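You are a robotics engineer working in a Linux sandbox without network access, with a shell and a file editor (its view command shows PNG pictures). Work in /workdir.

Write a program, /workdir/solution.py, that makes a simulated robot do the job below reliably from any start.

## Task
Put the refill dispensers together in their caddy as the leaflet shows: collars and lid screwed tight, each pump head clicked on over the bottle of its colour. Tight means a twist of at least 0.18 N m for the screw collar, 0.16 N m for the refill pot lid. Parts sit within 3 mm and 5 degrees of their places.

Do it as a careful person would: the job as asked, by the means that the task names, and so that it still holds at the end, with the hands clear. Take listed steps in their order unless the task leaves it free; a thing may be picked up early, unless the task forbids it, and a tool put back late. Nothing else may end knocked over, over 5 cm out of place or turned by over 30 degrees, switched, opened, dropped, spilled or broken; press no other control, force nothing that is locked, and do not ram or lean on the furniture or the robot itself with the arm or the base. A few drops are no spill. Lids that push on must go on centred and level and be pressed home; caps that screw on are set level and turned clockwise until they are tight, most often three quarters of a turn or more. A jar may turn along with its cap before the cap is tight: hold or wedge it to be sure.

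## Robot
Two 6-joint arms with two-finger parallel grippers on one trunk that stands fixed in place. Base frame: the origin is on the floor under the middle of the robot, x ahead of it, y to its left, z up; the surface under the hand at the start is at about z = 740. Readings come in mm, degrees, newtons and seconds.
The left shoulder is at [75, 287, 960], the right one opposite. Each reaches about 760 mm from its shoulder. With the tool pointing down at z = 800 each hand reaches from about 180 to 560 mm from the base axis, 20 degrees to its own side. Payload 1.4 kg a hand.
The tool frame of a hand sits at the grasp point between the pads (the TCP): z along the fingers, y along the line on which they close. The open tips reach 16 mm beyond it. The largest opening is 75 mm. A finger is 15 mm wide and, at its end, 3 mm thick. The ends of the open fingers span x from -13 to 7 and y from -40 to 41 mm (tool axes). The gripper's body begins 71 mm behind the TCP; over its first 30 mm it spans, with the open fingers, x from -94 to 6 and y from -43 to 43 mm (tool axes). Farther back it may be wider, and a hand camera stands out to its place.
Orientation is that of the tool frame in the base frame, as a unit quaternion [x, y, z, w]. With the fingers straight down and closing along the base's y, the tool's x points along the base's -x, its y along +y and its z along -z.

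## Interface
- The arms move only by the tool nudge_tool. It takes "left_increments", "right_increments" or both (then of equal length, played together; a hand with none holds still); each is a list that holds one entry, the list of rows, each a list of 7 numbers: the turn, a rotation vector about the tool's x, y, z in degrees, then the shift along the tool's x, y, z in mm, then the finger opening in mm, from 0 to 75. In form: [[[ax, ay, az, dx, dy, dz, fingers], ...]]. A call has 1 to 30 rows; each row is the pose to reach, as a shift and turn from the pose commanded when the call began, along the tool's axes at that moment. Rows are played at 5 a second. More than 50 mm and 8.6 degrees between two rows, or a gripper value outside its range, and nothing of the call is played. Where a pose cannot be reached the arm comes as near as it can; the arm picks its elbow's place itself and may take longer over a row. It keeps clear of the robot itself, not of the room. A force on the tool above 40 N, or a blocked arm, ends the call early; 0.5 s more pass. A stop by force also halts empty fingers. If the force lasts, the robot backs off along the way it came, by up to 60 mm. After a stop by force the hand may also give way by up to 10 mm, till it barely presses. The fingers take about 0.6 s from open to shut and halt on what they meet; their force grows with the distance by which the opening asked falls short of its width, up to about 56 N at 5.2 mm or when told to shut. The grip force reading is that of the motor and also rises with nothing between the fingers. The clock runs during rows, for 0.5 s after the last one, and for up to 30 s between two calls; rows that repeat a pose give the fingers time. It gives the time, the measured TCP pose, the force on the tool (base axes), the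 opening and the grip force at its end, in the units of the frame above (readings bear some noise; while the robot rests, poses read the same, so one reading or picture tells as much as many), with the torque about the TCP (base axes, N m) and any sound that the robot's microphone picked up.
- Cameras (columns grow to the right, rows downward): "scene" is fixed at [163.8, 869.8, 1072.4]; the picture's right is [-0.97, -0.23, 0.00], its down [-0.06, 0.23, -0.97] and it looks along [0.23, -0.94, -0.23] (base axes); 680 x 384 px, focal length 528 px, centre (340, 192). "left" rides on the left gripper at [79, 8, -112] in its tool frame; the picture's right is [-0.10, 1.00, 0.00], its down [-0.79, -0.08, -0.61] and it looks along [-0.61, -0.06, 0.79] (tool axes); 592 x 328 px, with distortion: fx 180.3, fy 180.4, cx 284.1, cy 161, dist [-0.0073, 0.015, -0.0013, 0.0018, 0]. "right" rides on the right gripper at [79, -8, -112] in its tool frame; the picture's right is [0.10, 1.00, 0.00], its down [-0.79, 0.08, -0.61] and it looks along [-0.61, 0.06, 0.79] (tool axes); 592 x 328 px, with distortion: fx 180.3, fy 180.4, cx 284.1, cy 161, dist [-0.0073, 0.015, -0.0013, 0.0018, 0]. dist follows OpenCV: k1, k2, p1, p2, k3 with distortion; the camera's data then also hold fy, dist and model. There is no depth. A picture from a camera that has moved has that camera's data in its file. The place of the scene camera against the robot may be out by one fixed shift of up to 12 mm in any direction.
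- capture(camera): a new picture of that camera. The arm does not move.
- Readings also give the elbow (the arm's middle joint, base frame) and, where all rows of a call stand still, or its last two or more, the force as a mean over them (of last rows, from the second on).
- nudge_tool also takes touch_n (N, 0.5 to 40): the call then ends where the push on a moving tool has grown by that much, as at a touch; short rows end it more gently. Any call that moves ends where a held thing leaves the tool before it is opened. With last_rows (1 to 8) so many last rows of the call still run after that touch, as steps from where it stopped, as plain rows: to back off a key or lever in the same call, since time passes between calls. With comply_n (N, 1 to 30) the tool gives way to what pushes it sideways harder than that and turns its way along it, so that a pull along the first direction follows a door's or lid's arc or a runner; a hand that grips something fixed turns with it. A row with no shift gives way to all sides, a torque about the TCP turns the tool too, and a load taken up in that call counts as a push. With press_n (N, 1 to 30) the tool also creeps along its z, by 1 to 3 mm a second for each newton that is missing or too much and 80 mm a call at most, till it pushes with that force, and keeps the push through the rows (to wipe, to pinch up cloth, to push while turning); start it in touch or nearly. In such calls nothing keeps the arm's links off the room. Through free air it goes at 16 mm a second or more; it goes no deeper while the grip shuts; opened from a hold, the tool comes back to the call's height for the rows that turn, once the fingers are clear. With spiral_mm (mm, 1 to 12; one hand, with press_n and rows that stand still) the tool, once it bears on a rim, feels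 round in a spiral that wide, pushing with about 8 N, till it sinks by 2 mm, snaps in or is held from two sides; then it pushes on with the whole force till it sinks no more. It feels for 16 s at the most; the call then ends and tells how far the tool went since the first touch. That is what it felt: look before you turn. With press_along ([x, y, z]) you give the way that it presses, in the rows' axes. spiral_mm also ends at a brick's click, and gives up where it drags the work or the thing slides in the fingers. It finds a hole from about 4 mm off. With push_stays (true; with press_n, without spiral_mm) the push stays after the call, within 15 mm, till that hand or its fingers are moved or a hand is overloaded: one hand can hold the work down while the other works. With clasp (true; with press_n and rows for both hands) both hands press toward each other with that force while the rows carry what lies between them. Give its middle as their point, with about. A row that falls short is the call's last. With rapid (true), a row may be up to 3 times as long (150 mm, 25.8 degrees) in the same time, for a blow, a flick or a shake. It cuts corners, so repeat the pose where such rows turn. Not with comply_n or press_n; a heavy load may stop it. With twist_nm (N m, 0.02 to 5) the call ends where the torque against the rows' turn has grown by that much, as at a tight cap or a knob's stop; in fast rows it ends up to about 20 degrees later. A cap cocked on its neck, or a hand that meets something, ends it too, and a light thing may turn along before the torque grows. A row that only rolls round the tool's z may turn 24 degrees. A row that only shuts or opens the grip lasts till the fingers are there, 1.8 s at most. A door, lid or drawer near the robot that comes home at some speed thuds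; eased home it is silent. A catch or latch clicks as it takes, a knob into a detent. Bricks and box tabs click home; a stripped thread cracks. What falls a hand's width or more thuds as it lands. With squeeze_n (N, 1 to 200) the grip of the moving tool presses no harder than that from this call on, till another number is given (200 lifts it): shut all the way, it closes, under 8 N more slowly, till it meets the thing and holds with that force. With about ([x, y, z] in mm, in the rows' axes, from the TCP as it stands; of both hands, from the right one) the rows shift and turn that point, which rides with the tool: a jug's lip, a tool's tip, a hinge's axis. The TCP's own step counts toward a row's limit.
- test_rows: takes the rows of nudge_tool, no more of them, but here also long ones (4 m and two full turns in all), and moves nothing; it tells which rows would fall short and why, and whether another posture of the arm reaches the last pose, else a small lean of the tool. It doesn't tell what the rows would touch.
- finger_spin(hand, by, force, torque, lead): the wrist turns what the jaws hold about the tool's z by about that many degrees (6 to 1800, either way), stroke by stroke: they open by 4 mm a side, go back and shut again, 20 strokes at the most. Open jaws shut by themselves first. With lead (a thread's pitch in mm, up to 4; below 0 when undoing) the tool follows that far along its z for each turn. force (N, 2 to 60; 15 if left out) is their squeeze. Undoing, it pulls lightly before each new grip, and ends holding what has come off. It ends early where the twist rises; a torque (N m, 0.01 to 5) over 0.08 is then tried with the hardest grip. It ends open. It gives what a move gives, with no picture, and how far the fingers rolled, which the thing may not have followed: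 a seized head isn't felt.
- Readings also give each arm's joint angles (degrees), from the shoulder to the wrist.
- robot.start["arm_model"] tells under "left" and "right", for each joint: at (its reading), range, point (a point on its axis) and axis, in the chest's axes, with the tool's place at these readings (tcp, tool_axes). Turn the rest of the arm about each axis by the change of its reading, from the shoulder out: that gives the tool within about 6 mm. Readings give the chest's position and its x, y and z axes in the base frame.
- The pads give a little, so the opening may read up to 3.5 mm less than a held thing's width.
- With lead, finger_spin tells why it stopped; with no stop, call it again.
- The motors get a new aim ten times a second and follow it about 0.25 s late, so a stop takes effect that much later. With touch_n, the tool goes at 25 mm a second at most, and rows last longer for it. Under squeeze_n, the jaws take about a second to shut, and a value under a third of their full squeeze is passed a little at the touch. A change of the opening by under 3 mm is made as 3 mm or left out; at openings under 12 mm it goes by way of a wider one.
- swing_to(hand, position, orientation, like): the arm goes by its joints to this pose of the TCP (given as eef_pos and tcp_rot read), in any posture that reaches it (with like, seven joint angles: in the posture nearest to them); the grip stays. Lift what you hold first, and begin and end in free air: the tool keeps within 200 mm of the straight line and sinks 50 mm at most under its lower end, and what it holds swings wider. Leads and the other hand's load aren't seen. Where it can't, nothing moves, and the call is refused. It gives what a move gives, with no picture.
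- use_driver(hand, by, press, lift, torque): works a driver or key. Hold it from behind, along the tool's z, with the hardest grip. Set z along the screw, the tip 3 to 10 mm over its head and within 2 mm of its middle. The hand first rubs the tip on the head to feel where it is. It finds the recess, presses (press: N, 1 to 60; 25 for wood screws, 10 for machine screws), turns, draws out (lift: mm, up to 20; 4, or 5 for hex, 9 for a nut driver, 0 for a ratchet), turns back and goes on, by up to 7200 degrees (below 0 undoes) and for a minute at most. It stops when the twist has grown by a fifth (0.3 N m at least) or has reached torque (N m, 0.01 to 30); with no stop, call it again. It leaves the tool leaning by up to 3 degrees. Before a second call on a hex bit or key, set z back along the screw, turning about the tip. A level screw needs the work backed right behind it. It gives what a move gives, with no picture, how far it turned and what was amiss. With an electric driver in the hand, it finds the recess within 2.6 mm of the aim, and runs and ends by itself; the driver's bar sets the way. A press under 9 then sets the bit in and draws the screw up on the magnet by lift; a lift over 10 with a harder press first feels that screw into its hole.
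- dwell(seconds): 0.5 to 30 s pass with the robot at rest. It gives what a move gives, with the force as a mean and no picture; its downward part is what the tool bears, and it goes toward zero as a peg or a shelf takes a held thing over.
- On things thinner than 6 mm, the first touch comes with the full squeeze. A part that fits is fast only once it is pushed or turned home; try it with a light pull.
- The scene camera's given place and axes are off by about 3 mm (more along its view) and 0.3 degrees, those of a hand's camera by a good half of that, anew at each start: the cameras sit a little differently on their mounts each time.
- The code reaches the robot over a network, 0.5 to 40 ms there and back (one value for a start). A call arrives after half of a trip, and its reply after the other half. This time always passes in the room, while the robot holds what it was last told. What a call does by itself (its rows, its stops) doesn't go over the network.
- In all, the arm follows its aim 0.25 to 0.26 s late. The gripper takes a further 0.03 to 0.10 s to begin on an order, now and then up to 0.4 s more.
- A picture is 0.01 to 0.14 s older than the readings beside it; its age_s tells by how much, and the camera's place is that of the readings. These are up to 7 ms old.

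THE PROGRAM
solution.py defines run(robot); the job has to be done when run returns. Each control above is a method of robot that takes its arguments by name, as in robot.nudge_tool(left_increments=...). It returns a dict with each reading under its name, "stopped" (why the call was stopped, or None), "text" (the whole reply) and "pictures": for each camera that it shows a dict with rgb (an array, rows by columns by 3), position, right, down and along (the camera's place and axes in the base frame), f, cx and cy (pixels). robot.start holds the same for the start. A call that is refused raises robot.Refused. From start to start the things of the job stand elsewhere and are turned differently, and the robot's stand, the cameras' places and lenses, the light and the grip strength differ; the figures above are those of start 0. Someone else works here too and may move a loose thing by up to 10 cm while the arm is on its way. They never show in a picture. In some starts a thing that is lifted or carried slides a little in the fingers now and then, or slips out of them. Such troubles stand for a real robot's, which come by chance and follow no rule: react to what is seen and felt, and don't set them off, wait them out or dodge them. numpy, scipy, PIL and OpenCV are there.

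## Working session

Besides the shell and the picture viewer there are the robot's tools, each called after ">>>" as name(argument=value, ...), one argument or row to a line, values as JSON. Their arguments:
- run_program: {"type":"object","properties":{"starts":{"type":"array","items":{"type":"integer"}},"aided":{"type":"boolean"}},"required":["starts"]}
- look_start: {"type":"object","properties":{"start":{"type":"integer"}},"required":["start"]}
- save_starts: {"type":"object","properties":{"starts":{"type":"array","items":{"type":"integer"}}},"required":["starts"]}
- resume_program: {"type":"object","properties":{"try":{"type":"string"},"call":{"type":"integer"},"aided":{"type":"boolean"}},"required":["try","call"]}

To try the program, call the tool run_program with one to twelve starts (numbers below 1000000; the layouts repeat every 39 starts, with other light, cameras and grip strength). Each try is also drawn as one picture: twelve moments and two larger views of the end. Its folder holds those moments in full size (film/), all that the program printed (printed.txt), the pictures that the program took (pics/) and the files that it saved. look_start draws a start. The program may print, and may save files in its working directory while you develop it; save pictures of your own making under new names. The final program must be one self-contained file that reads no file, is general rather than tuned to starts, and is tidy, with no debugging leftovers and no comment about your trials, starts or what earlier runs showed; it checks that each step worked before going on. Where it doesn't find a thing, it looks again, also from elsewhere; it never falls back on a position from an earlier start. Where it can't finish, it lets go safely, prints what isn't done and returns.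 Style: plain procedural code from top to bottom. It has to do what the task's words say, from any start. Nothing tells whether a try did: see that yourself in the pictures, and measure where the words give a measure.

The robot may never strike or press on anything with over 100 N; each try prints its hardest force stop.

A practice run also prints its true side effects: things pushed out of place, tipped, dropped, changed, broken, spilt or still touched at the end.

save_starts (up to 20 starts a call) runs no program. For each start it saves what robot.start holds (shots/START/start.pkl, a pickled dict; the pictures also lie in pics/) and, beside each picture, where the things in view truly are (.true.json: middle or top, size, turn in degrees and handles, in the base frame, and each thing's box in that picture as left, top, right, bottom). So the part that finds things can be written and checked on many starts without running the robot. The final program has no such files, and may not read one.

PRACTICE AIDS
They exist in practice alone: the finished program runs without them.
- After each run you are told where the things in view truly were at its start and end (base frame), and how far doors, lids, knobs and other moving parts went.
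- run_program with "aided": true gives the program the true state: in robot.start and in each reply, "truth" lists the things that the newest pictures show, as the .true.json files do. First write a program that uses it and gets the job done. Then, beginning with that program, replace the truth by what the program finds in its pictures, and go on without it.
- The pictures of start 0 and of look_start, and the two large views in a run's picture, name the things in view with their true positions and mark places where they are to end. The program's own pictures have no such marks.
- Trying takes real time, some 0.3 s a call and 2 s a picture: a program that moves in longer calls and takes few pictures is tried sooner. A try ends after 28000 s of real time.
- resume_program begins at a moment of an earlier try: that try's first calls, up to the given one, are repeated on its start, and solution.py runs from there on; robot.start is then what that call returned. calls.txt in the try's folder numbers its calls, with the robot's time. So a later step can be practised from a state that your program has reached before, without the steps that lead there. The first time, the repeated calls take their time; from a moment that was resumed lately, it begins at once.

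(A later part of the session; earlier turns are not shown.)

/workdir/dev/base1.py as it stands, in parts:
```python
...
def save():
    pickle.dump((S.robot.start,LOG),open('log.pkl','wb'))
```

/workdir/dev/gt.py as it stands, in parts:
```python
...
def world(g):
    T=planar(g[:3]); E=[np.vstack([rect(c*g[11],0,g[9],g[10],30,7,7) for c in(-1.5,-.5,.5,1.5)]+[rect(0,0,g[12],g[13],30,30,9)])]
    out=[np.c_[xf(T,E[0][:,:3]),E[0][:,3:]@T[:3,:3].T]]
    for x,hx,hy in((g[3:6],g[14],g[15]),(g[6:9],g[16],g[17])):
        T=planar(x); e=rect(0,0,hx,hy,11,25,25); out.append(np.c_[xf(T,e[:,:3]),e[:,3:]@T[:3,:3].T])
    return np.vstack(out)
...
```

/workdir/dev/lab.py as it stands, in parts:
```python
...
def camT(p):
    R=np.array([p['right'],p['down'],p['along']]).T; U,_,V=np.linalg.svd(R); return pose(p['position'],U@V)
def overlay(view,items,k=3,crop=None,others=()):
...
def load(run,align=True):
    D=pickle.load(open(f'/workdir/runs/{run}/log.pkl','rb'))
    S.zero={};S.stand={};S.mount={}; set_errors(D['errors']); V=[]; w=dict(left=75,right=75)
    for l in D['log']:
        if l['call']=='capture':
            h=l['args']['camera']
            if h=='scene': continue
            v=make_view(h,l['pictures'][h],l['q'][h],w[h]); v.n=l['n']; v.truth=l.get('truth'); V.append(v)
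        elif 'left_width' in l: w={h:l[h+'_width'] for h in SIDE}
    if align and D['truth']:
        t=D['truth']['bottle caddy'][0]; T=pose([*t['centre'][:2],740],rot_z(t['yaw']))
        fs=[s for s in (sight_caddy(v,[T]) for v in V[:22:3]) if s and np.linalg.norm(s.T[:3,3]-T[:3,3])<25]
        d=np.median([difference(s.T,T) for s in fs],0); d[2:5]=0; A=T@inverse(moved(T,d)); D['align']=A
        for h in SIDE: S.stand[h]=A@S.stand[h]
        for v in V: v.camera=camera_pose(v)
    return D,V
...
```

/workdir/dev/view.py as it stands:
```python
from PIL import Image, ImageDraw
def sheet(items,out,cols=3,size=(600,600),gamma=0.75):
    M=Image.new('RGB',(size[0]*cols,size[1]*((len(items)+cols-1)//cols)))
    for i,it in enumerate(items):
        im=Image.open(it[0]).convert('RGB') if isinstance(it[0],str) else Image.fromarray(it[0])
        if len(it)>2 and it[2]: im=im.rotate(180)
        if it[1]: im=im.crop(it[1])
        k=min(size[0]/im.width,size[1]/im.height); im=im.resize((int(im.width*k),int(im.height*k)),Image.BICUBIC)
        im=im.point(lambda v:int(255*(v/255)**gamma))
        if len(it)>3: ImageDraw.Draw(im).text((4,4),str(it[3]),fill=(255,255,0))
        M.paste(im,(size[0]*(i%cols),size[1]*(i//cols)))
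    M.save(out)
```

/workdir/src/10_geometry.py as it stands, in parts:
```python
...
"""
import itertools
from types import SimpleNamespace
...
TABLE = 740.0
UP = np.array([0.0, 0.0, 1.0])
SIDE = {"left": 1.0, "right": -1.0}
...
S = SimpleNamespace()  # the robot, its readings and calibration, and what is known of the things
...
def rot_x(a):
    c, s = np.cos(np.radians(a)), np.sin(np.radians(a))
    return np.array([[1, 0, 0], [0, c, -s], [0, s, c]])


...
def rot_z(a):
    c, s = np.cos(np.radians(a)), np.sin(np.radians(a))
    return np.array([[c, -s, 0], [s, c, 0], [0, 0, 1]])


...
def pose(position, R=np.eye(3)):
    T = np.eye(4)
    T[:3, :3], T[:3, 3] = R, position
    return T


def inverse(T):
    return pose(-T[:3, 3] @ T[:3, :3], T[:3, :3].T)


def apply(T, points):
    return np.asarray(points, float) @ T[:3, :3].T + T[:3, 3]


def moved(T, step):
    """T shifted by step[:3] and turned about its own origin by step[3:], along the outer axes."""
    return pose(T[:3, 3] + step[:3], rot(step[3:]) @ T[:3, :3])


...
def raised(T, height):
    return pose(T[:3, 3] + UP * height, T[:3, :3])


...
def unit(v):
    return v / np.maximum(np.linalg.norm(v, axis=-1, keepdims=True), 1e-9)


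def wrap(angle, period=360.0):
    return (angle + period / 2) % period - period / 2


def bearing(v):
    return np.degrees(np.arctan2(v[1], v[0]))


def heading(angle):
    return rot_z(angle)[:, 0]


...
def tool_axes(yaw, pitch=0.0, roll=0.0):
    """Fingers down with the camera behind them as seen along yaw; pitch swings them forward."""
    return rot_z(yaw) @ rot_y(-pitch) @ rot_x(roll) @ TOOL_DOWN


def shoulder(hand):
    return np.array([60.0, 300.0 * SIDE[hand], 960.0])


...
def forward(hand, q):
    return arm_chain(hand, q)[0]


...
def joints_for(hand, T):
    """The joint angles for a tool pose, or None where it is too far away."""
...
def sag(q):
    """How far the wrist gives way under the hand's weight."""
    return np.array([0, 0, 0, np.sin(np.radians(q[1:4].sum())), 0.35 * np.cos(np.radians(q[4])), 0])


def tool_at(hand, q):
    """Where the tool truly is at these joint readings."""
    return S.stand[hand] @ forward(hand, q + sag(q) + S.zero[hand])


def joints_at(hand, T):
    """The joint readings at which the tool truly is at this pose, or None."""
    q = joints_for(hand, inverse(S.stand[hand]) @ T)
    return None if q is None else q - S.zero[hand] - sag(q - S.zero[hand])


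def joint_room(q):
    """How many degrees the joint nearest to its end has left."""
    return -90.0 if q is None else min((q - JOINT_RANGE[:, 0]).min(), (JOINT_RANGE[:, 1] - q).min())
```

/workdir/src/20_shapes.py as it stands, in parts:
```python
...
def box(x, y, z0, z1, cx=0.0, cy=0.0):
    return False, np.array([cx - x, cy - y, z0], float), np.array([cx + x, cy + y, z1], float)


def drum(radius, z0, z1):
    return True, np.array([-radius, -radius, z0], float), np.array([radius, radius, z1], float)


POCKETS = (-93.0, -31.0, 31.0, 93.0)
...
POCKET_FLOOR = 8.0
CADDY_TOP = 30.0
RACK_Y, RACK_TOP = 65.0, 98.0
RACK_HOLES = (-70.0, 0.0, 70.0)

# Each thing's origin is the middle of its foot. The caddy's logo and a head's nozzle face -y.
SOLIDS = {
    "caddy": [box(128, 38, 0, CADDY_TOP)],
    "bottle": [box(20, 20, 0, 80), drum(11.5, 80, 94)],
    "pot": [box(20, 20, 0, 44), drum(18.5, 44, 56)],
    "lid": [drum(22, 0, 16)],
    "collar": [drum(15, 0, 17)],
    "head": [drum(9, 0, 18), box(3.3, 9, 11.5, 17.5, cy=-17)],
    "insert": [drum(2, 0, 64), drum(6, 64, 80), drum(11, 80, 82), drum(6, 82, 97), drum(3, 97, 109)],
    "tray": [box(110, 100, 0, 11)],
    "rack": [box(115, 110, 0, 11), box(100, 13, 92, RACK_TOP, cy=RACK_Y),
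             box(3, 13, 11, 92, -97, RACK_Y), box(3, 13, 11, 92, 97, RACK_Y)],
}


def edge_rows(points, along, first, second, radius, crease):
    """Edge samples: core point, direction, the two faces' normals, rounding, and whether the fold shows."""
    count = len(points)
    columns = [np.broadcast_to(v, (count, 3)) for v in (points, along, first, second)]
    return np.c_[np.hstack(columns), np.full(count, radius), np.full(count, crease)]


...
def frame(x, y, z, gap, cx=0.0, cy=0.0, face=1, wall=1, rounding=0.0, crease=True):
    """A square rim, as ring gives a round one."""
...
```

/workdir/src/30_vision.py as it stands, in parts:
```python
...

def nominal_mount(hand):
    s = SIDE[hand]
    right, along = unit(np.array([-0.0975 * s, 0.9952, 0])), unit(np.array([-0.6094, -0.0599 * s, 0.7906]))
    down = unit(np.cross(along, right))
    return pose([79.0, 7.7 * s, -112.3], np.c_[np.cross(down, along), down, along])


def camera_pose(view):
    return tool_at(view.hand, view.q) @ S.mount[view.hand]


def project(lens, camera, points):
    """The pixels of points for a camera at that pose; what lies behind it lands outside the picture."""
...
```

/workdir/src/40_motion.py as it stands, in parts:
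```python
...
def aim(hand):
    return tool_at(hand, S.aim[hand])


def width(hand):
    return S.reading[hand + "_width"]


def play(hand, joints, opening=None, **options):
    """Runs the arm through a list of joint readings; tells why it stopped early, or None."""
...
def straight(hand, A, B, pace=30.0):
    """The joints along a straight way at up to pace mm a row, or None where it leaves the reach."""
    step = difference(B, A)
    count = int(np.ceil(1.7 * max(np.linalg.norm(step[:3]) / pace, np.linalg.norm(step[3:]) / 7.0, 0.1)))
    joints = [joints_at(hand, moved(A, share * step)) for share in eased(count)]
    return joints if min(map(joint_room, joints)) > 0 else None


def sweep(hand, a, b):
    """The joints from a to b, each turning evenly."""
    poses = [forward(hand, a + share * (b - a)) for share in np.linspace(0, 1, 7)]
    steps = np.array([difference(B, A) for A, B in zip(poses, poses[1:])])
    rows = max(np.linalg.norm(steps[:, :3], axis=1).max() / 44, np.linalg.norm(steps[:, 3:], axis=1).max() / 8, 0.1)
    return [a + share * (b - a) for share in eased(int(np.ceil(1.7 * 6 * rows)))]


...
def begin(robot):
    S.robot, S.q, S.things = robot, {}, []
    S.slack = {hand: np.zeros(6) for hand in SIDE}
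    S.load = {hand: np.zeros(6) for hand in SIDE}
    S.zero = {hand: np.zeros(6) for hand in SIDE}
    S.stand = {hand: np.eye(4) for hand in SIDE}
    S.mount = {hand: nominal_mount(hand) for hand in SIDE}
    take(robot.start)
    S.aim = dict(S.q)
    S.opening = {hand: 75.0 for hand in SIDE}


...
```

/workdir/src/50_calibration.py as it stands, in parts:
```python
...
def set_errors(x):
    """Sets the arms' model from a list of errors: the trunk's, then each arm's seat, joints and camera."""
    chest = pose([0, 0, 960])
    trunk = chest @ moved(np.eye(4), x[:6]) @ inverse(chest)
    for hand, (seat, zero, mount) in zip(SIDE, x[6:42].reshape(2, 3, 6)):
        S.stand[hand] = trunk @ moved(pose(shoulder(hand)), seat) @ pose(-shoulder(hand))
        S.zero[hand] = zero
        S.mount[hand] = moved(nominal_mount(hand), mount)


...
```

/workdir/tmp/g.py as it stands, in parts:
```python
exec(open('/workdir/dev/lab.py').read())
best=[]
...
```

View /workdir/tmp/a.png

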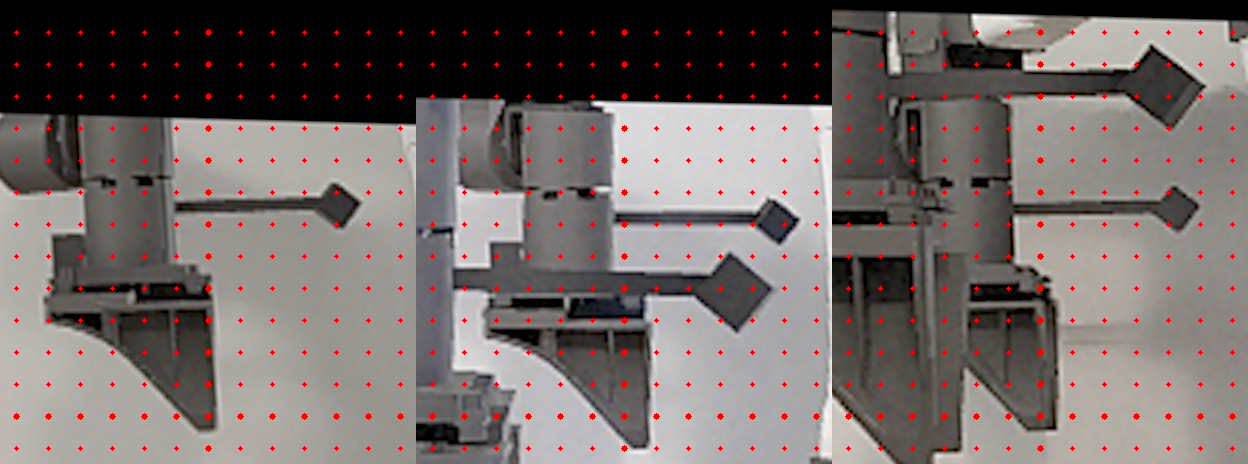

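```bash
cd /workdir && export OMP_NUM_THREADS=1 OPENBLAS_NUM_THREADS=1
python3 - <<'EOF'
import re
p='/workdir/src/10_geometry.py'; s=open(p).read()
s=s.replace("return S.stand[hand] @ forward(hand, q + sag(q) + S.zero[hand])","return S.stand[hand] @ forward(hand, q + sag(q) + S.zero[hand]) @ S.flange[hand]")
s=s.replace("q = joints_for(hand, inverse(S.stand[hand]) @ T)","q = joints_for(hand, inverse(S.stand[hand]) @ T @ inverse(S.flange[hand]))")
open(p,'w').write(s)
p='/workdir/src/30_vision.py'; s=open(p).read()
s=s.replace("def nominal_mount(hand):","def mount_of(hand):").replace("def camera_pose(view):","MOUNT = {hand: mount_of(hand) for hand in SIDE}\n\n\ndef camera_pose(view):").replace("S.mount[","MOUNT[")
open(p,'w').write(s)
p='/workdir/src/40_motion.py'; s=open(p).read()
s=s.replace("    S.mount = {hand: nominal_mount(hand) for hand in SIDE}\n","    S.flange = {hand: np.eye(4) for hand in SIDE}\n    S.holding = {hand: None for hand in SIDE}\n")
open(p,'w').write(s)
p='/workdir/src/50_calibration.py'; s=open(p).read()
s=s.replace("        S.mount[hand] = moved(nominal_mount(hand), mount)\n","        S.flange[hand] = moved(MOUNT[hand], mount) @ inverse(MOUNT[hand])\n").replace("S.mount[","MOUNT[")
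open(p,'w').write(s)
p='/workdir/dev/lab.py'; s=open(p).read(); s=s.replace("S.mount={}","S.flange={}"); open(p,'w').write(s)
p='/workdir/src/20_shapes.py'; s=open(p).read()
a=s.index('SOLIDS = {'); b=s.index('def edge_rows')
s=s[:a]+'''SOLIDS = {
    "caddy": [box(128, 38, 0, CADDY_TOP)],
    "bottle": [box(20, 20, 0, 80), drum(11.2, 80, 94)],
    "pot": [box(20, 20, 0, 45), drum(18, 45, 56)],
    "lid": [drum(21.7, 0, 16)],
    "collar": [drum(15, 0, 17)],
    "head": [drum(9, 0, 18), box(3, 9, 11.5, 16, cy=-17)],
    "insert": [drum(2, 0, 62), drum(6.5, 62, 80), drum(11.2, 80, 81), drum(6, 81, 96.5), drum(3, 96.5, 108.5)],
    "tray": [box(110, 100, 0, 8)],
    "board": [box(115, 110, 0, 8)],
    "rack": [box(100, 13, 84, 90), box(3, 13, 0, 84, cx=-97), box(3, 13, 0, 84, cx=97)],
    "leaflet": [box(215, 100, 0, 300, cy=100)],
}


'''+s[b:]
s=s.replace("RACK_Y, RACK_TOP = 65.0, 98.0\n","BOARD_TOP = 8.0\nRACK_Y = 65.0\n")
open(p,'w').write(s)
EOF
cat > src/60_planning.py <<'EOF'
# ---------------------------------------------------------------- keeping clear

def new_thing(kind, T, colour=None):
    return SimpleNamespace(kind=kind, T=T, colour=colour, halo=1.5, held=None, done=False)


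@functools.lru_cache(None)
def gripper_balls(opening):
    """Balls that make up the hand, as rows of centre and radius in the tool frame."""
    balls = []
    for z in (16, 10, 3, -4, -12, -20, -29, -38, -48, -56, -62, -70):
        front = np.interp(-z, (-16, 20, 48, 62), (-6, -42, -74, -94))
        thick = np.interp(-z, (-16, 20, 48, 62), (3, 11, 19, 24))
        for share in np.linspace(0, 1, int((7 - front) / 12) + 2):
            for outward in (0, thick + share * (3 - thick)):
                balls += [(7 + share * (front - 7), side * (opening / 2 + outward), z, 0) for side in (-1, 1)]
    balls += [(x, y, -86, 16) for x in (-79, -56, -32, -9) for y in (-28, -9, 9, 28)]
    balls += [(-44, 0, -120, 32), (-44, 0, -166, 45), (87, 0, -123, 25)] + [(x, 0, -127, 8) for x in (5, 25, 45)]
    return np.array(balls)


@functools.lru_cache(None)
def thing_balls(kind):
    """Points on a thing's skin, in the form of gripper_balls."""
    points = []
    for is_round, low, high in SOLIDS[kind]:
        for z in np.linspace(low[2], high[2], int((high[2] - low[2]) / 12) + 2):
            if is_round:
                points += [high[0] * heading(angle) + z * UP for angle in range(0, 360, 45)]
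            else:
                xs, ys = (np.linspace(low[i], high[i], int((high[i] - low[i]) / 14) + 2) for i in (0, 1))
                points += [(x, y, z) for x in xs for y in ys[[0, -1]]] + [(x, y, z) for x in xs[[0, -1]] for y in ys]
    return np.c_[points, np.zeros(len(points))]


def placed(T, balls):
    return np.c_[apply(T, balls[:, :3]), balls[:, 3]]


def gap_to(thing, balls):
    """The least distance between balls and a thing."""
    local = (balls[:, :3] - thing.T[:3, 3]) @ thing.T[:3, :3]
    nearest = np.inf
    for is_round, low, high in SOLIDS[thing.kind]:
        out = np.abs(local - (low + high) / 2) - (high - low) / 2
        if is_round:
            out = np.c_[np.hypot(local[:, 0], local[:, 1]) - high[0], out[:, 2]]
        distance = np.linalg.norm(np.maximum(out, 0), axis=1) + np.minimum(out.max(1), 0)
        nearest = min(nearest, (distance - balls[:, 3]).min())
    return nearest


def clearance(balls, skip=(), tread=0.0):
    """The least distance between balls and the room; table and boards count as so much farther away."""
    nearest = (balls[:, 2] - balls[:, 3]).min() - TABLE + tread
    low, high = (balls[:, :3] - balls[:, 3:]).min(0) - 40, (balls[:, :3] + balls[:, 3:]).max(0) + 40
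    for thing in S.things:
        if thing.held is None and not any(thing is other for other in skip):
            corners = apply(thing.T, thing_balls(thing.kind)[:, :3])
            if (corners.max(0) > low).all() and (corners.min(0) < high).all():
                gap = gap_to(thing, balls)
                nearest = min(nearest, gap + tread * (thing.kind in ("tray", "board") and gap > 0))
    return nearest


def hand_balls(hand):
    """The hand with what it holds."""
    balls, load = gripper_balls(round(width(hand))), S.holding[hand]
    return balls if load is None else np.vstack([balls, placed(load.held, thing_balls(load.kind))])


def drawn_in(hand, T):
    """The pose, brought toward the shoulder as far as the arm's reach asks for; or None."""
    inward = unit((shoulder(hand) - T[:3, 3]) * [1, 1, 0])
    for distance in range(0, 160, 10):
        nearer = pose(T[:3, 3] + distance * inward, T[:3, :3])
        if joint_room(joints_at(hand, nearer)) > 3:
            return nearer
    return None


def travel(hand, goal, opening=None):
    """Takes the hand up, across and down to the goal, no higher than it must go to clear everything."""
    start, balls = aim(hand), hand_balls(hand)
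    if opening is not None:
        balls = np.vstack([balls, gripper_balls(round(opening))])
    ways = []
    for height in np.arange(min(start[2, 3], goal[2, 3]), 1100, 20):
        a, b = (drawn_in(hand, raised(T, max(height - T[2, 3], 0))) for T in (start, goal))
        if a is None or b is None:
            continue
        up, down = straight(hand, start, a, 25), straight(hand, b, goal, 20)
        if up and down:
            qa, qb = up[-1], joints_at(hand, b)
            across = [qa + share * (qb - qa) for share in np.linspace(0, 1, 4 + int(np.abs(qb - qa).max() / 2.5))]
            gap = clearance(np.vstack([placed(tool_at(hand, q), balls) for q in across]))
            ends = clearance(np.vstack([placed(tool_at(hand, q), balls) for q in up + down]))
            ways.append((min(gap, 17, 6 * ends), up + sweep(hand, qa, qb) + down))
            if ways[-1][0] >= 17:
                break
    if not ways:
        return "out of reach"
    joints = max(ways, key=lambda way: way[0])[1]
    return play(hand, joints + joints[-1:], opening)


# ---------------------------------------------------------------- choosing grips

# Width, height of the pads' middle over the foot, and how far that point lies beyond the TCP.
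GRIP = {"bottle": (40, 60, 0), "pot": (40, 35, 7), "lid": (43.4, 10, 8), "collar": (30, 10, 8),
        "head": (18, 10, 8), "insert": (12, 91, 8), "caddy": (21, 22, 6)}
PITCHES = (0, 8, 15, 22, 30, 37)


def grip_pose(kind, yaw, pitch):
    """The tool's pose in the frame of an upright thing that it grips."""
    _, height, beyond = GRIP[kind]
    R = tool_axes(yaw, pitch)
    return pose(height * UP - beyond * R[:, 2], R)


def grip_yaws(kind):
    if kind in ("bottle", "pot"):
        return (0, 90, 180, 270)
    if kind == "caddy":
        return (90, 270)
    if kind == "head":
        return [middle + aside for middle in (90, 270) for aside in (-40, -20, 0, 20, 40)]
    return range(0, 360, 15)


def symmetries(kind):
    return {"bottle": (0, 90, 180, 270), "pot": (0, 90, 180, 270), "head": (0,), "caddy": (0,)}.get(kind, range(0, 360, 15))


def stance_cost(hand, T, opening, rise, skip=()):
    """How bad it is to come down from a height to pose T and work there; infinite where it cannot be done."""
    low, high = joints_at(hand, T), joints_at(hand, raised(T, rise))
    room = min(joint_room(low), joint_room(high))
    if room < 4:
        return np.inf
    balls = gripper_balls(round(opening))
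    gap = clearance(np.vstack([placed(raised(T, z), balls) for z in np.linspace(0, rise, int(rise / 15) + 2)]), skip, 10)
    if gap < 3:
        return np.inf
    return (max(22 - room, 0) / 12) ** 2 + (max(12 - gap, 0) / 4) ** 2 + (low[5] / 100) ** 2
EOF
sed -i 's/^import itertools/import functools\nimport itertools/' src/10_geometry.py
cat > tmp/lay.py <<'EOF'
# truth layouts from run pictures / shots
import json,glob,pickle
exec(open('/workdir/dev/lab.py').read())
for n in range(39):
    T={}
    for f in glob.glob(f'/workdir/shots/{n}/pics/*.true.json'):
        for t in json.load(open(f))['things']: T[t['name'],tuple(t['centre'])]=t
    print(n,{k:sum(a==k for a,_ in T) for k in ('pump board','bottle board','pump insert','screw collar','pump head')}.values(),end='; ')
EOF
python3 tmp/lay.py
```

```text
0 dict_values([1, 0, 3, 3, 3]); 1 dict_values([0, 1, 3, 3, 3]); 2 dict_values([0, 1, 3, 3, 3]); 3 dict_values([0, 1, 3, 3, 3]); 4 dict_values([1, 1, 3, 3, 2]); 5 dict_values([0, 1, 3, 3, 3]); 6 dict_values([1, 0, 3, 3, 3]); 7 dict_values([0, 1, 3, 3, 3]); 8 dict_values([1, 1, 2, 2, 3]); 9 dict_values([1, 0, 3, 3, 3]); 10 dict_values([1, 0, 3, 3, 3]); 11 dict_values([1, 0, 3, 3, 3]); 12 dict_values([1, 0, 3, 3, 3]); 13 dict_values([0, 1, 3, 3, 3]); 14 dict_values([0, 1, 3, 3, 3]); 15 dict_values([1, 0, 3, 3, 3]); 16 dict_values([1, 0, 3, 3, 3]); 17 dict_values([1, 0, 3, 3, 3]); 18 dict_values([0, 1, 3, 3, 3]); 19 dict_values([0, 1, 3, 3, 3]); 20 dict_values([1, 0, 3, 3, 3]); 21 dict_values([1, 0, 3, 3, 3]); 22 dict_values([1, 0, 3, 3, 3]); 23 dict_values([1, 0, 3, 3, 3]); 24 dict_values([0, 1, 3, 3, 3]); 25 dict_values([1, 1, 3, 3, 2]); 26 dict_values([0, 1, 3, 2, 3]); 27 dict_values([1, 1, 3, 3, 2]); 28 dict_values([0, 1, 3, 3, 3]); 29 dict_values([0, 1, 3, 3, 3]);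 30 dict_values([1, 0, 3, 3, 3]); 31 dict_values([0, 1, 3, 3, 3]); 32 dict_values([0, 1, 3, 3, 3]); 33 dict_values([1, 0, 3, 3, 3]); 34 dict_values([1, 0, 3, 3, 3]); 35 dict_values([0, 1, 3, 3, 3]); 36 dict_values([0, 1, 3, 3, 3]); 37 dict_values([1, 0, 3, 3, 3]); 38 dict_values([0, 1, 3, 3, 3]); 
```

```bash
cd /workdir && export OMP_NUM_THREADS=1 OPENBLAS_NUM_THREADS=1 && cat > tmp/g.py <<'EOF'
exec(open('/workdir/dev/lab.py').read())
ims=[]
C=[(n,pickle.load(open(f'/workdir/shots/{n}/start.pkl','rb'))['pictures']['scene']) for n in range(39)]
print([(n,np.round(p['position']).astype(int).tolist()) for n,p in C[:16]])
sc=[]
for n,p in C:
    L=dict(p,fy=p['f'],dist=[0,0,0,0]); uv=project(L,camT(p),np.array([[170,0,800.],[170,300,860],[170,-300,860]]))
    sc.append((int(((uv>20)&(uv<[660,364])).all(1).sum()),n))
sc.sort(reverse=True); print(sc[:12])
for _,n in sc[:4]:
    p=C[n][1]; L=dict(p,fy=p['f'],dist=[0,0,0,0]); im=(255*(p['rgb']/255)**.6).astype(np.uint8).copy()
    for z,c in((740,(255,0,0)),(800,(0,255,0)),(860,(0,255,255))):
        for y in range(-400,401,100):
            for x in (170,):
                u=project(L,camT(p),np.array([[x,y,z]],float))[0]; cv2.circle(im,tuple(np.round(u).astype(int)),3 if y==0 else 2,c,-1)
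    cv2.putText(im,f'{n} {np.round(p["position"])}',(4,14),0,.5,(255,255,0)); ims.append(im)
Image.fromarray(np.vstack([np.hstack(ims[:2]),np.hstack(ims[2:])])).save('/workdir/tmp/a.png')
EOF
python3 tmp/g.py
```

```text
[(0, [164, 870, 1072]), (1, [208, 880, 1076]), (2, [19, 1066, 1143]), (3, [108, -28, 1818]), (4, [-81, 1134, 1167]), (5, [58, 78, 1787]), (6, [-59, -569, 1904]), (7, [-36, -62, 2161]), (8, [24, -6, 1477]), (9, [22, 250, 1759]), (10, [-143, -663, 1257]), (11, [146, 236, 1771]), (12, [-23, 826, 1090]), (13, [228, 772, 1118]), (14, [94, 902, 1128]), (15, [193, 852, 1191])]
[(3, 38), (3, 37), (3, 36), (3, 35), (3, 34), (3, 32), (3, 31), (3, 30), (3, 29), (3, 28), (3, 27), (3, 26)]
```

View /workdir/tmp/a.png

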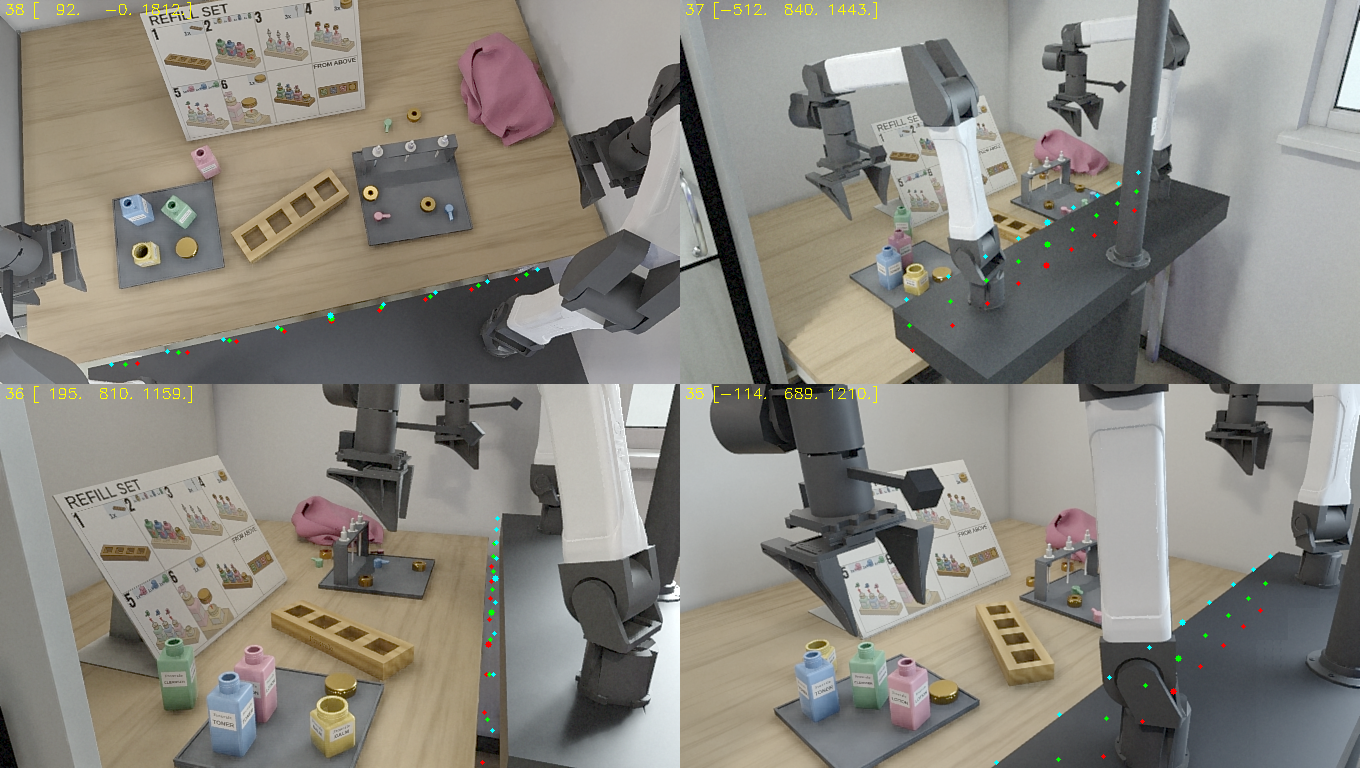

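```bash
cd /workdir && export OMP_NUM_THREADS=1 OPENBLAS_NUM_THREADS=1
python3 - <<'EOF'
p='/workdir/src/20_shapes.py'; s=open(p).read()
s=s.replace('''    "leaflet": [box(215, 100, 0, 300, cy=100)],\n''','''    "leaflet": [box(215, 100, 0, 300, cy=100)],\n    "shelf": [box(160, 440, 810, 885)],\n''')
open(p,'w').write(s)
p='/workdir/src/60_planning.py'; s=open(p).read()
s=s.replace("PITCHES = (0, 8, 15, 22, 30, 37)","PITCHES = (-10, 0, 8, 15, 22, 30, 37)")
s=s.replace('''def clearance(balls, skip=(), tread=0.0):''','''@functools.lru_cache(None)
def extent(kind):
    """The middle and half size of the box round a kind of thing."""
    low, high = (pick([solid[i] for solid in SOLIDS[kind]], 0) for pick, i in ((np.min, 1), (np.max, 2)))
    return (low + high) / 2, (high - low) / 2


def clearance(balls, skip=(), tread=0.0):''')
s=s.replace('''            corners = apply(thing.T, thing_balls(thing.kind)[:, :3])
            if (corners.max(0) > low).all() and (corners.min(0) < high).all():''','''            middle, half = extent(thing.kind)
            middle, half = apply(thing.T, middle), np.abs(thing.T[:3, :3]) @ half
            if (middle + half > low).all() and (middle - half < high).all():''')
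s+='''

def stroke_range(hand, kind, seat, pitch):
    """The longest run of grip yaws, in the seat's frame, over which the hand can turn a cap there."""
    outward = bearing(seat[:3, 3] - shoulder(hand)) - bearing(seat[:, 0])
    runs = [[]]
    for yaw in outward + np.arange(-105, 106, 15):
        if stance_cost(hand, seat @ grip_pose(kind, yaw, pitch), GRIP[kind][0] + 10, 16) < 3.5:
            runs[-1].append(yaw)
        else:
            runs.append([])
    run = max(runs, key=len)
    return (run[0], run[-1]) if len(run) > 1 else None


# For each kind: how wide the fingers open round it, and from what height it is taken and put.
SPREAD = {"bottle": 58, "pot": 58, "lid": 62, "collar": 50, "head": 38, "insert": 34, "caddy": 36}
RISE = {"bottle": (60, 40), "pot": (50, 40), "lid": (45, 30), "collar": (45, 50), "head": (45, 25),
        "insert": (95, 95), "caddy": (45, 20)}


def putting_costs(hand, kind, goal, pitch, screwed):
    """What it costs to put a thing at the goal, for the grip yaws that are worth trying."""
    opening, rise = GRIP[kind][0] + 10, RISE[kind][1]
    if screwed:
        strokes = stroke_range(hand, kind, goal, pitch)
        if strokes is None:
            return {}
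        yaws, short = np.arange(strokes[1], strokes[0] + 1, -15), lambda yaw: (60 / (yaw - strokes[0])) ** 2
    else:
        yaws, short = grip_yaws(kind), lambda yaw: 0.0
    return {yaw: stance_cost(hand, goal @ grip_pose(kind, yaw, pitch), opening, rise) + short(yaw)
            + (kind != "caddy") * 1.5 * np.cos(np.radians(yaw)) ** 2 for yaw in yaws}


def plan_grip(hand, thing, goal, screwed=False):
    """The cheapest way to take an upright thing to a goal: the grip on it and the tool's pose at the goal."""
    kind, best = thing.kind, SimpleNamespace(cost=np.inf)
    for pitch in PITCHES:
        takes = {yaw: stance_cost(hand, thing.T @ grip_pose(kind, yaw, pitch), SPREAD[kind], RISE[kind][0], [thing])
                 for yaw in grip_yaws(kind)}
        if min(takes.values()) == np.inf:
            continue
        S.things.remove(thing)
        puts = putting_costs(hand, kind, goal, pitch, screwed)
        S.things.append(thing)
        for (yaw, cost), (put_yaw, put_cost) in itertools.product(takes.items(), puts.items()):
            cost += put_cost + (pitch / 20) ** 2
            if cost < best.cost and (yaw == put_yaw or kind not in ("head", "caddy")):
                best = SimpleNamespace(cost=cost, pitch=pitch, yaw=yaw, put_yaw=put_yaw)
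    return best if best.cost < np.inf else None


def seat_in(caddy_pose, pocket, height=0.0):
    return caddy_pose @ pose([POCKETS[pocket], 0, POCKET_FLOOR + height])


def plan_caddy(caddy):
    """Poses for the caddy at which both hands can work on it, best first."""
    options = []
    front = min(thing.T[0, 3] for thing in S.things if thing.kind in ("tray", "board")) - 175
    for x, y, yaw in itertools.product(range(300, 481, 15), range(-150, 166, 15), range(0, 360, 10)):
        T = pose([x, y, TABLE], rot_z(yaw))
        pockets = apply(T, [[along, 0, 0] for along in POCKETS])
        left, right = (np.linalg.norm((pockets - shoulder(hand))[:, :2], axis=1) for hand in SIDE)
        cost = (np.maximum(np.r_[right[:3] - 400, left[:3] - 460, left[3] - 420], 0) ** 2).sum() / 40 ** 2
        cost += (np.maximum(320 - pockets[:, 0], 0) ** 2).sum() / 25 ** 2 + 2 * np.cos(np.radians(yaw)) ** 2
        cost += (wrap(yaw - bearing(caddy.T[:, 0])) / 120) ** 2
        if pockets[:, 0].min() - 50 > front:
            options.append((cost, T))
    options.sort(key=lambda option: option[0])
    found = []
    for cost, T in options:
        if len(found) >= 12 and cost > sorted(c for c, _ in found)[11]:
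            break
        gap = clearance(placed(T, thing_balls("caddy")), [caddy], 12)
        near = clearance(placed(raised(T, 12), thing_balls("caddy")), [caddy], 50)
        if gap > 11.9 and near > 12 and min(gap_to(b, placed(T, thing_balls("caddy"))) for b in S.things if b.kind in ("tray", "board")) > 15:
            found.append((cost + (max(40 - near, 0) / 12) ** 2, T))
    return sorted(found, key=lambda option: option[0])[:12]
'''
s=s.replace('''def new_thing(kind, T, colour=None):
    return SimpleNamespace(kind=kind,''','''def new_thing(kind, T, colour=None):
    return SimpleNamespace(number=next(NUMBERS), kind=kind,''').replace("def new_thing","NUMBERS = itertools.count()\n\n\ndef new_thing")
open(p,'w').write(s)
EOF
cat > dev/world.py <<'EOF'
KINDS={'bottle caddy':('caddy',None),'cleanser dispenser':('bottle','green'),'toner dispenser':('bottle','blue'),'lotion dispenser':('bottle','pink'),'refill pot':('pot','yellow'),'refill pot lid':('lid','gold'),'screw collar':('collar','gold'),'pump head':('head',None),'pump insert':('insert','white')}
def world_from(ts):
    S.things=[new_thing('shelf',np.eye(4))]; tray=None
    for t in ts:
        T=pose([*t['centre'][:2],t['foot_top_z'][0]],rot_z(t['yaw']))
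        if t['name'] in KINDS:
            k,c=KINDS[t['name']]
            if k=='head': T=T@pose([0,8.5,0])
            th=new_thing(k,T,c); th.tilt=t['tilt']; S.things.append(th)
        elif t['name']=='bottle board': tray=T
    ins=sorted([t for t in S.things if t.kind=='insert'],key=lambda t:t.T[1,3])
    mid=ins[1].T if len(ins)==3 else pose((ins[0].T[:3,3]+ins[1].T[:3,3])/2,ins[0].T[:3,:3])
    yaw=bearing(ins[0].T[:3,3]-ins[-1].T[:3,3]); B=pose([*mid[:2,3],740],rot_z(yaw))@pose([0,-65,0])
    for t in ts:
        if t['name']=='pump board': B=pose([*t['centre'][:2],740],rot_z(t['yaw']))
    if tray is None: tray=pose([round((B[0,3]-15)/50)*50+15,round((B[1,3]+5)/50)*50-5+555,740],rot_z(-90))
    S.things+=[new_thing('board',B),new_thing('rack',B@pose([0,RACK_Y,8])),new_thing('tray',tray),new_thing('leaflet',pose([tray[0,3]+200,tray[1,3]-280,740],rot_z(-90)@rot_x(-25)))]
def of(kind,colour=None): return [t for t in S.things if t.kind==kind and colour in(None,t.colour)]
EOF
cat > tmp/plan.py <<'EOF'
exec(open('/workdir/dev/lab.py').read()); exec(open('/workdir/dev/world.py').read())
S.zero={};S.stand={};S.flange={}; set_errors(np.zeros(45))
for n in map(int,sys.argv[1:]) if len(sys.argv)>1 else range(39):
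    T={}
    for f in glob.glob(f'/workdir/shots/{n}/pics/*.true.json'):
        for t in json.load(open(f))['things']: T[t['name'],tuple(t['centre'])]=t
    world_from(list(T.values())); t0=time.time()
    cad=of('caddy')[0]; opts=plan_caddy(cad); c,D=opts[0]
    out=f'{n:2} cad {cad.T[0,3]:.0f},{cad.T[1,3]:.0f},{bearing(cad.T[:,0]):.0f} -> {D[0,3]:.0f},{D[1,3]:.0f},{bearing(D[:,0]):.0f} c{c:.1f} '
    def f(p): return '-' if p is None else f'{p.pitch}/{p.cost:.0f}'
    out+=' '.join(f(plan_grip(h,cad,D)) for h in SIDE)+' |'; cad.T=D
    for k,th in enumerate([of('bottle',c)[0] for c in('green','blue','pink')]+of('pot')):
        out+=' '+f(plan_grip('left',th,seat_in(D,k))); th.T=seat_in(D,k)
    for kind,z in (('insert',14),('collar',81),('head',112)):
        out+=' |'
        for k,th in enumerate(of(kind)):
            out+=' '+f(plan_grip('right',th,seat_in(D,k,z),kind=='collar')); th.T=seat_in(D,k,z)
    out+=' | '+f(plan_grip('left',of('lid')[0],seat_in(D,3,45),True))
    print(out,f'{time.time()-t0:.0f}s',flush=True)
EOF
python3 tmp/plan.py
```

```text
 0 cad 355,92,122 -> 315,45,90 c2.1 0/1 8/0 | 0/0 15/2 15/2 0/6 | 0/10 0/11 0/14 | - - - | -10/3 0/2 -10/2 | - 4s
 1 cad 431,27,-43 -> 345,15,90 c3.0 0/1 - | 22/2 15/2 30/4 0/6 | - - 0/17 | - - - | 0/2 0/2 8/7 | - 2s
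 2 cad 420,30,-161 -> 315,-15,90 c1.3 - 0/1 | 8/0 15/2 15/2 0/6 | 0/11 0/11 0/12 | - - - | 0/1 - 0/2 | - 3s
 3 cad 406,44,10 -> 315,75,90 c6.0 0/0 - | 8/0 15/3 15/2 0/6 | 0/12 0/13 - | - - - | - 8/2 -10/4 | - 3s
 4 cad 429,3,-148 -> 315,15,90 c1.7 - 0/1 | 0/0 15/2 15/2 0/6 | 0/11 0/12 0/13 | - - - | 0/2 0/2 | -10/20 3s
 5 cad 443,62,-95 -> 315,60,90 c5.2 - - | 0/0 15/2 15/2 0/6 | 0/12 0/13 - | - - - | 0/1 0/2 - | 30/23 3s
 6 cad 471,-49,-161 -> 345,-15,90 c2.1 - 0/1 | 30/3 15/2 15/2 0/6 | - - - | - - - | 0/3 22/4 0/3 | - 2s
 7 cad 371,-110,-171 -> 315,-60,90 c3.1 - 0/1 | 15/1 15/2 15/2 0/6 | 0/9 0/10 0/10 | - - - | 0/2 0/1 0/2 | - 4s
 8 cad 440,-71,-81 -> 345,-60,60 c3.9 - 0/1 | 15/1 8/2 8/3 0/6 | 0/10 0/11 | - - | 0/2 - 0/1 | -10/21 3s
 9 cad 361,-5,-5 -> 315,15,90 c1.3 0/0 - | 0/0 15/2 0/2 0/6 | 0/11 0/11 0/12 | - - - | 8/3 -10/4 -10/2 | 22/22 4s
10 cad 464,-113,14 -> 345,-60,90 c4.3 30/3 0/1 | 22/2 15/2 30/4 0/6 | - - - | - - - | 0/2 0/2 0/1 | - 2s
11 cad 396,42,-155 -> 315,60,90 c4.0 - 0/1 | 8/0 15/2 15/2 0/6 | 0/12 0/13 - | - - - | 8/2 0/2 - | - 3s
12 cad 414,81,76 -> 315,60,90 c3.1 0/0 15/1 | 8/1 15/2 15/2 0/6 | 0/11 0/11 - | - - - | 0/2 0/2 8/3 | - 4s
13 cad 421,-12,52 -> 315,-15,90 c0.6 8/0 0/1 | 15/1 15/2 15/2 0/6 | 0/11 0/11 0/12 | - - - | 0/1 0/2 0/1 | - 3s
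14 cad 420,107,138 -> 315,105,90 c9.0 0/1 15/2 | 15/1 15/2 15/2 0/6 | - 0/15 - | - - - | - 0/2 22/4 | - 4s
15 cad 401,36,-16 -> 315,15,90 c1.5 0/1 - | 0/0 15/2 15/2 0/6 | 0/11 0/12 0/13 | - - - | 0/1 8/1 8/2 | - 3s
16 cad 432,40,149 -> 315,60,90 c3.4 0/1 8/0 | 0/0 15/2 15/2 0/6 | 0/12 0/13 - | - - - | 0/2 -10/2 0/5 | 30/23 3s
17 cad 445,-93,-93 -> 345,-60,90 c6.1 - - | 22/2 15/2 15/2 - | - - - | - - - | 15/2 0/3 0/2 | - 2s
18 cad 458,9,-26 -> 345,-15,90 c2.2 0/1 - | 8/1 30/4 22/3 - | - - - | - - - | 0/3 0/2 22/4 | - 2s
19 cad 447,84,-3 -> 345,45,90 c4.2 0/0 - | 8/3 15/3 15/2 0/6 | - - - | - - - | 0/2 8/1 - | 37/12 3s
20 cad 359,68,-24 -> 315,15,90 c1.6 0/1 - | 0/0 15/2 15/2 0/6 | 0/10 0/11 0/12 | - - - | 0/2 0/2 0/2 | - 4s
21 cad 350,92,165 -> 330,60,110 c4.8 -10/2 8/0 | 0/0 15/2 15/2 0/6 | 0/13 0/13 - | - - - | 8/1 - 8/2 | - 4s
22 cad 396,5,-35 -> 330,-15,80 c1.5 0/1 - | 8/1 15/3 15/2 0/7 | 0/11 0/11 0/12 | - - - | 0/1 0/2 - | - 3s
23 cad 476,42,23 -> 345,60,90 c5.5 8/0 -10/2 | 8/0 15/2 15/3 0/6 | - - - | - - - | 0/2 22/3 0/3 | 37/13 2s
24 cad 411,-67,124 -> 315,-60,80 c3.0 8/1 0/0 | 15/2 15/2 15/2 0/6 | 0/10 0/11 0/12 | - - - | 8/2 0/2 - | - 3s
25 cad 449,114,-165 -> 345,60,90 c6.9 - 37/4 | 22/5 15/2 22/3 0/6 | - - - | - - - | 0/2 30/5 | 0/19 2s
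26 cad 470,69,-26 -> 345,60,90 c6.1 0/1 - | 8/0 15/2 15/2 0/6 | - - - | - - | 0/2 0/3 8/6 | - 2s
27 cad 477,-48,172 -> 345,0,90 c1.7 - 8/1 | 30/6 15/2 15/2 0/6 | - - - | - - - | 0/3 0/3 | -10/19 2s
28 cad 453,1,-156 -> 345,15,90 c2.5 - 0/1 | 8/0 15/2 22/4 0/6 | - - - | - - - | 0/1 37/6 - | - 2s
29 cad 351,-33,-132 -> 315,-15,90 c1.8 - 0/1 | 8/1 0/3 15/2 0/6 | 0/10 0/10 0/11 | - - - | 0/1 8/3 - | - 4s
30 cad 502,-14,-90 -> 345,-45,90 c7.3 - - | 15/1 15/2 30/4 0/6 | - - - | - - - | 0/1 - - | 37/13 2s
31 cad 404,190,159 -> 315,105,90 c9.1 0/1 - | 8/0 15/2 15/2 - | - 0/15 - | - - - | 0/2 8/3 - | - 4s
32 cad 450,34,-90 -> 315,45,90 c4.4 - - | 15/1 15/3 15/2 0/6 | 0/11 0/12 0/15 | - - - | 0/1 8/2 - | - 4s
33 cad 462,-34,-9 -> 330,30,90 c2.8 15/1 - | 8/0 15/2 30/4 0/6 | - 0/15 - | - - - | 37/8 0/2 0/2 | 22/22 3s
34 cad 477,-67,159 -> 345,-15,90 c1.6 - 8/0 | 8/1 15/2 30/4 0/6 | - - - | - - - | 0/1 15/3 8/2 | 22/22 2s
35 cad 453,71,148 -> 345,60,90 c6.6 0/1 15/1 | 0/1 15/2 15/2 - | - - - | - - - | - 8/2 15/2 | - 3s
36 cad 417,77,153 -> 315,15,90 c1.0 0/1 15/1 | 15/1 15/3 15/2 0/6 | 0/11 0/12 0/13 | - - - | 8/3 - - | - 3s
37 cad 358,-60,-174 -> 315,-15,90 c1.1 - 0/0 | 8/1 15/2 15/2 0/6 | 0/10 0/10 0/11 | - - - | 0/3 0/2 0/2 | - 4s
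38 cad 396,31,114 -> 315,30,90 c1.3 0/1 8/0 | 0/0 15/2 15/2 0/6 | 0/11 0/12 0/13 | - - - | 8/3 0/2 0/2 | - 4s
```

```bash
cd /workdir && export OMP_NUM_THREADS=1 OPENBLAS_NUM_THREADS=1 && python3 - <<'EOF'
p='/workdir/src/60_planning.py'; s=open(p).read()
s=s.replace('''def stroke_range(hand, kind, seat, pitch):''','''def stack_at(T):
    """The things that stand on the upright axis through pose T."""
    return [thing for thing in S.things if thing.kind in GRIP and np.linalg.norm((thing.T - T)[:2, 3]) < 8]


def stroke_range(hand, kind, seat, pitch):''')
s=s.replace("GRIP[kind][0] + 10, 16) < 3.5","GRIP[kind][0] + 10, 16, stack_at(seat)) < 3.5")
s=s.replace("opening, rise) + short(yaw)","opening, rise, skip) + short(yaw)")
s=s.replace("    opening, rise = GRIP[kind][0] + 10, RISE[kind][1]\n","    opening, rise, skip = GRIP[kind][0] + 10, RISE[kind][1], stack_at(goal)\n")
s=s.replace("SPREAD[kind], RISE[kind][0], [thing])","SPREAD[kind], RISE[kind][0], skip)")
s=s.replace('''    kind, best = thing.kind, SimpleNamespace(cost=np.inf)
''','''    kind, best = thing.kind, SimpleNamespace(cost=np.inf)
    skip = [thing] + [other for other in S.things if (kind, other.kind) == ("insert", "rack")]
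''')
s=s.replace('("tray", "board")) - 175','("tray", "board")) - 210')
open(p,'w').write(s)
EOF
python3 tmp/plan.py 1 3 5 6 10 14 17 18 23 25 30 31 35
```

```text
 1 cad 431,27,-43 -> 315,15,90 c1.9 0/1 - | 22/3 15/2 30/4 0/6 | 15/1 15/1 15/1 | -10/5 22/2 22/5 | 0/1 0/2 8/4 | -10/3 3s
 3 cad 406,44,10 -> 315,75,90 c6.0 0/0 - | 8/0 15/3 15/2 0/6 | 15/1 15/1 22/2 | 8/1 8/1 15/2 | - 8/1 -10/3 | -10/3 4s
 5 cad 443,62,-95 -> 315,60,90 c5.2 - - | 0/0 15/2 15/2 0/6 | 15/1 15/1 15/1 | 8/1 - -10/25 | 0/0 0/1 - | -10/4 3s
 6 cad 471,-49,-161 -> 315,0,90 c1.2 - 0/1 | 30/4 15/2 15/2 0/6 | 15/1 15/1 15/1 | 0/1 0/1 8/2 | 0/2 22/3 -10/2 | -10/3 3s
10 cad 464,-113,14 -> 330,-15,100 c1.6 30/4 0/1 | 15/1 15/2 30/4 0/6 | 15/1 15/1 15/1 | 8/1 15/2 30/7 | 0/2 0/1 0/1 | -10/4 3s
14 cad 420,107,138 -> 315,105,90 c9.0 0/1 15/2 | 15/1 15/2 15/2 0/6 | 15/1 15/1 22/2 | 0/1 22/3 15/2 | - 0/2 22/3 | -10/3 4s
17 cad 445,-93,-93 -> 330,-15,100 c3.0 - - | 15/1 15/2 15/2 - | 15/1 15/1 15/1 | 22/2 22/2 8/1 | 15/1 0/2 0/1 | -10/4 3s
18 cad 458,9,-26 -> 330,-15,80 c1.4 0/1 - | 8/0 30/4 22/3 - | 15/1 15/1 15/1 | -10/2 30/4 8/2 | 0/2 0/1 22/4 | -10/3 3s
23 cad 476,42,23 -> 315,60,90 c3.4 8/0 -10/2 | 8/0 15/2 15/3 0/6 | 22/1 15/1 22/1 | - 15/2 15/4 | 0/2 22/2 0/2 | 30/4 3s
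25 cad 449,114,-165 -> 315,60,90 c3.9 - - | 22/6 15/2 22/3 0/6 | 22/1 15/1 22/1 | 8/1 22/2 - | 0/2 8/1 | 0/2 3s
30 cad 502,-14,-90 -> 315,0,90 c2.8 - - | 8/0 15/2 30/4 0/6 | 15/1 15/1 15/1 | -10/3 -10/7 30/5 | 0/0 - - | -10/4 3s
31 cad 404,190,159 -> 315,105,90 c9.1 0/1 - | 8/0 15/2 15/2 - | 15/1 15/1 22/2 | 8/1 8/1 15/3 | 0/2 8/3 - | -10/3 4s
35 cad 453,71,148 -> 315,60,90 c3.4 0/1 15/1 | 0/1 15/2 15/2 - | 22/1 15/1 22/1 | 8/1 22/2 22/3 | - 8/1 8/1 | -10/4 3s
```

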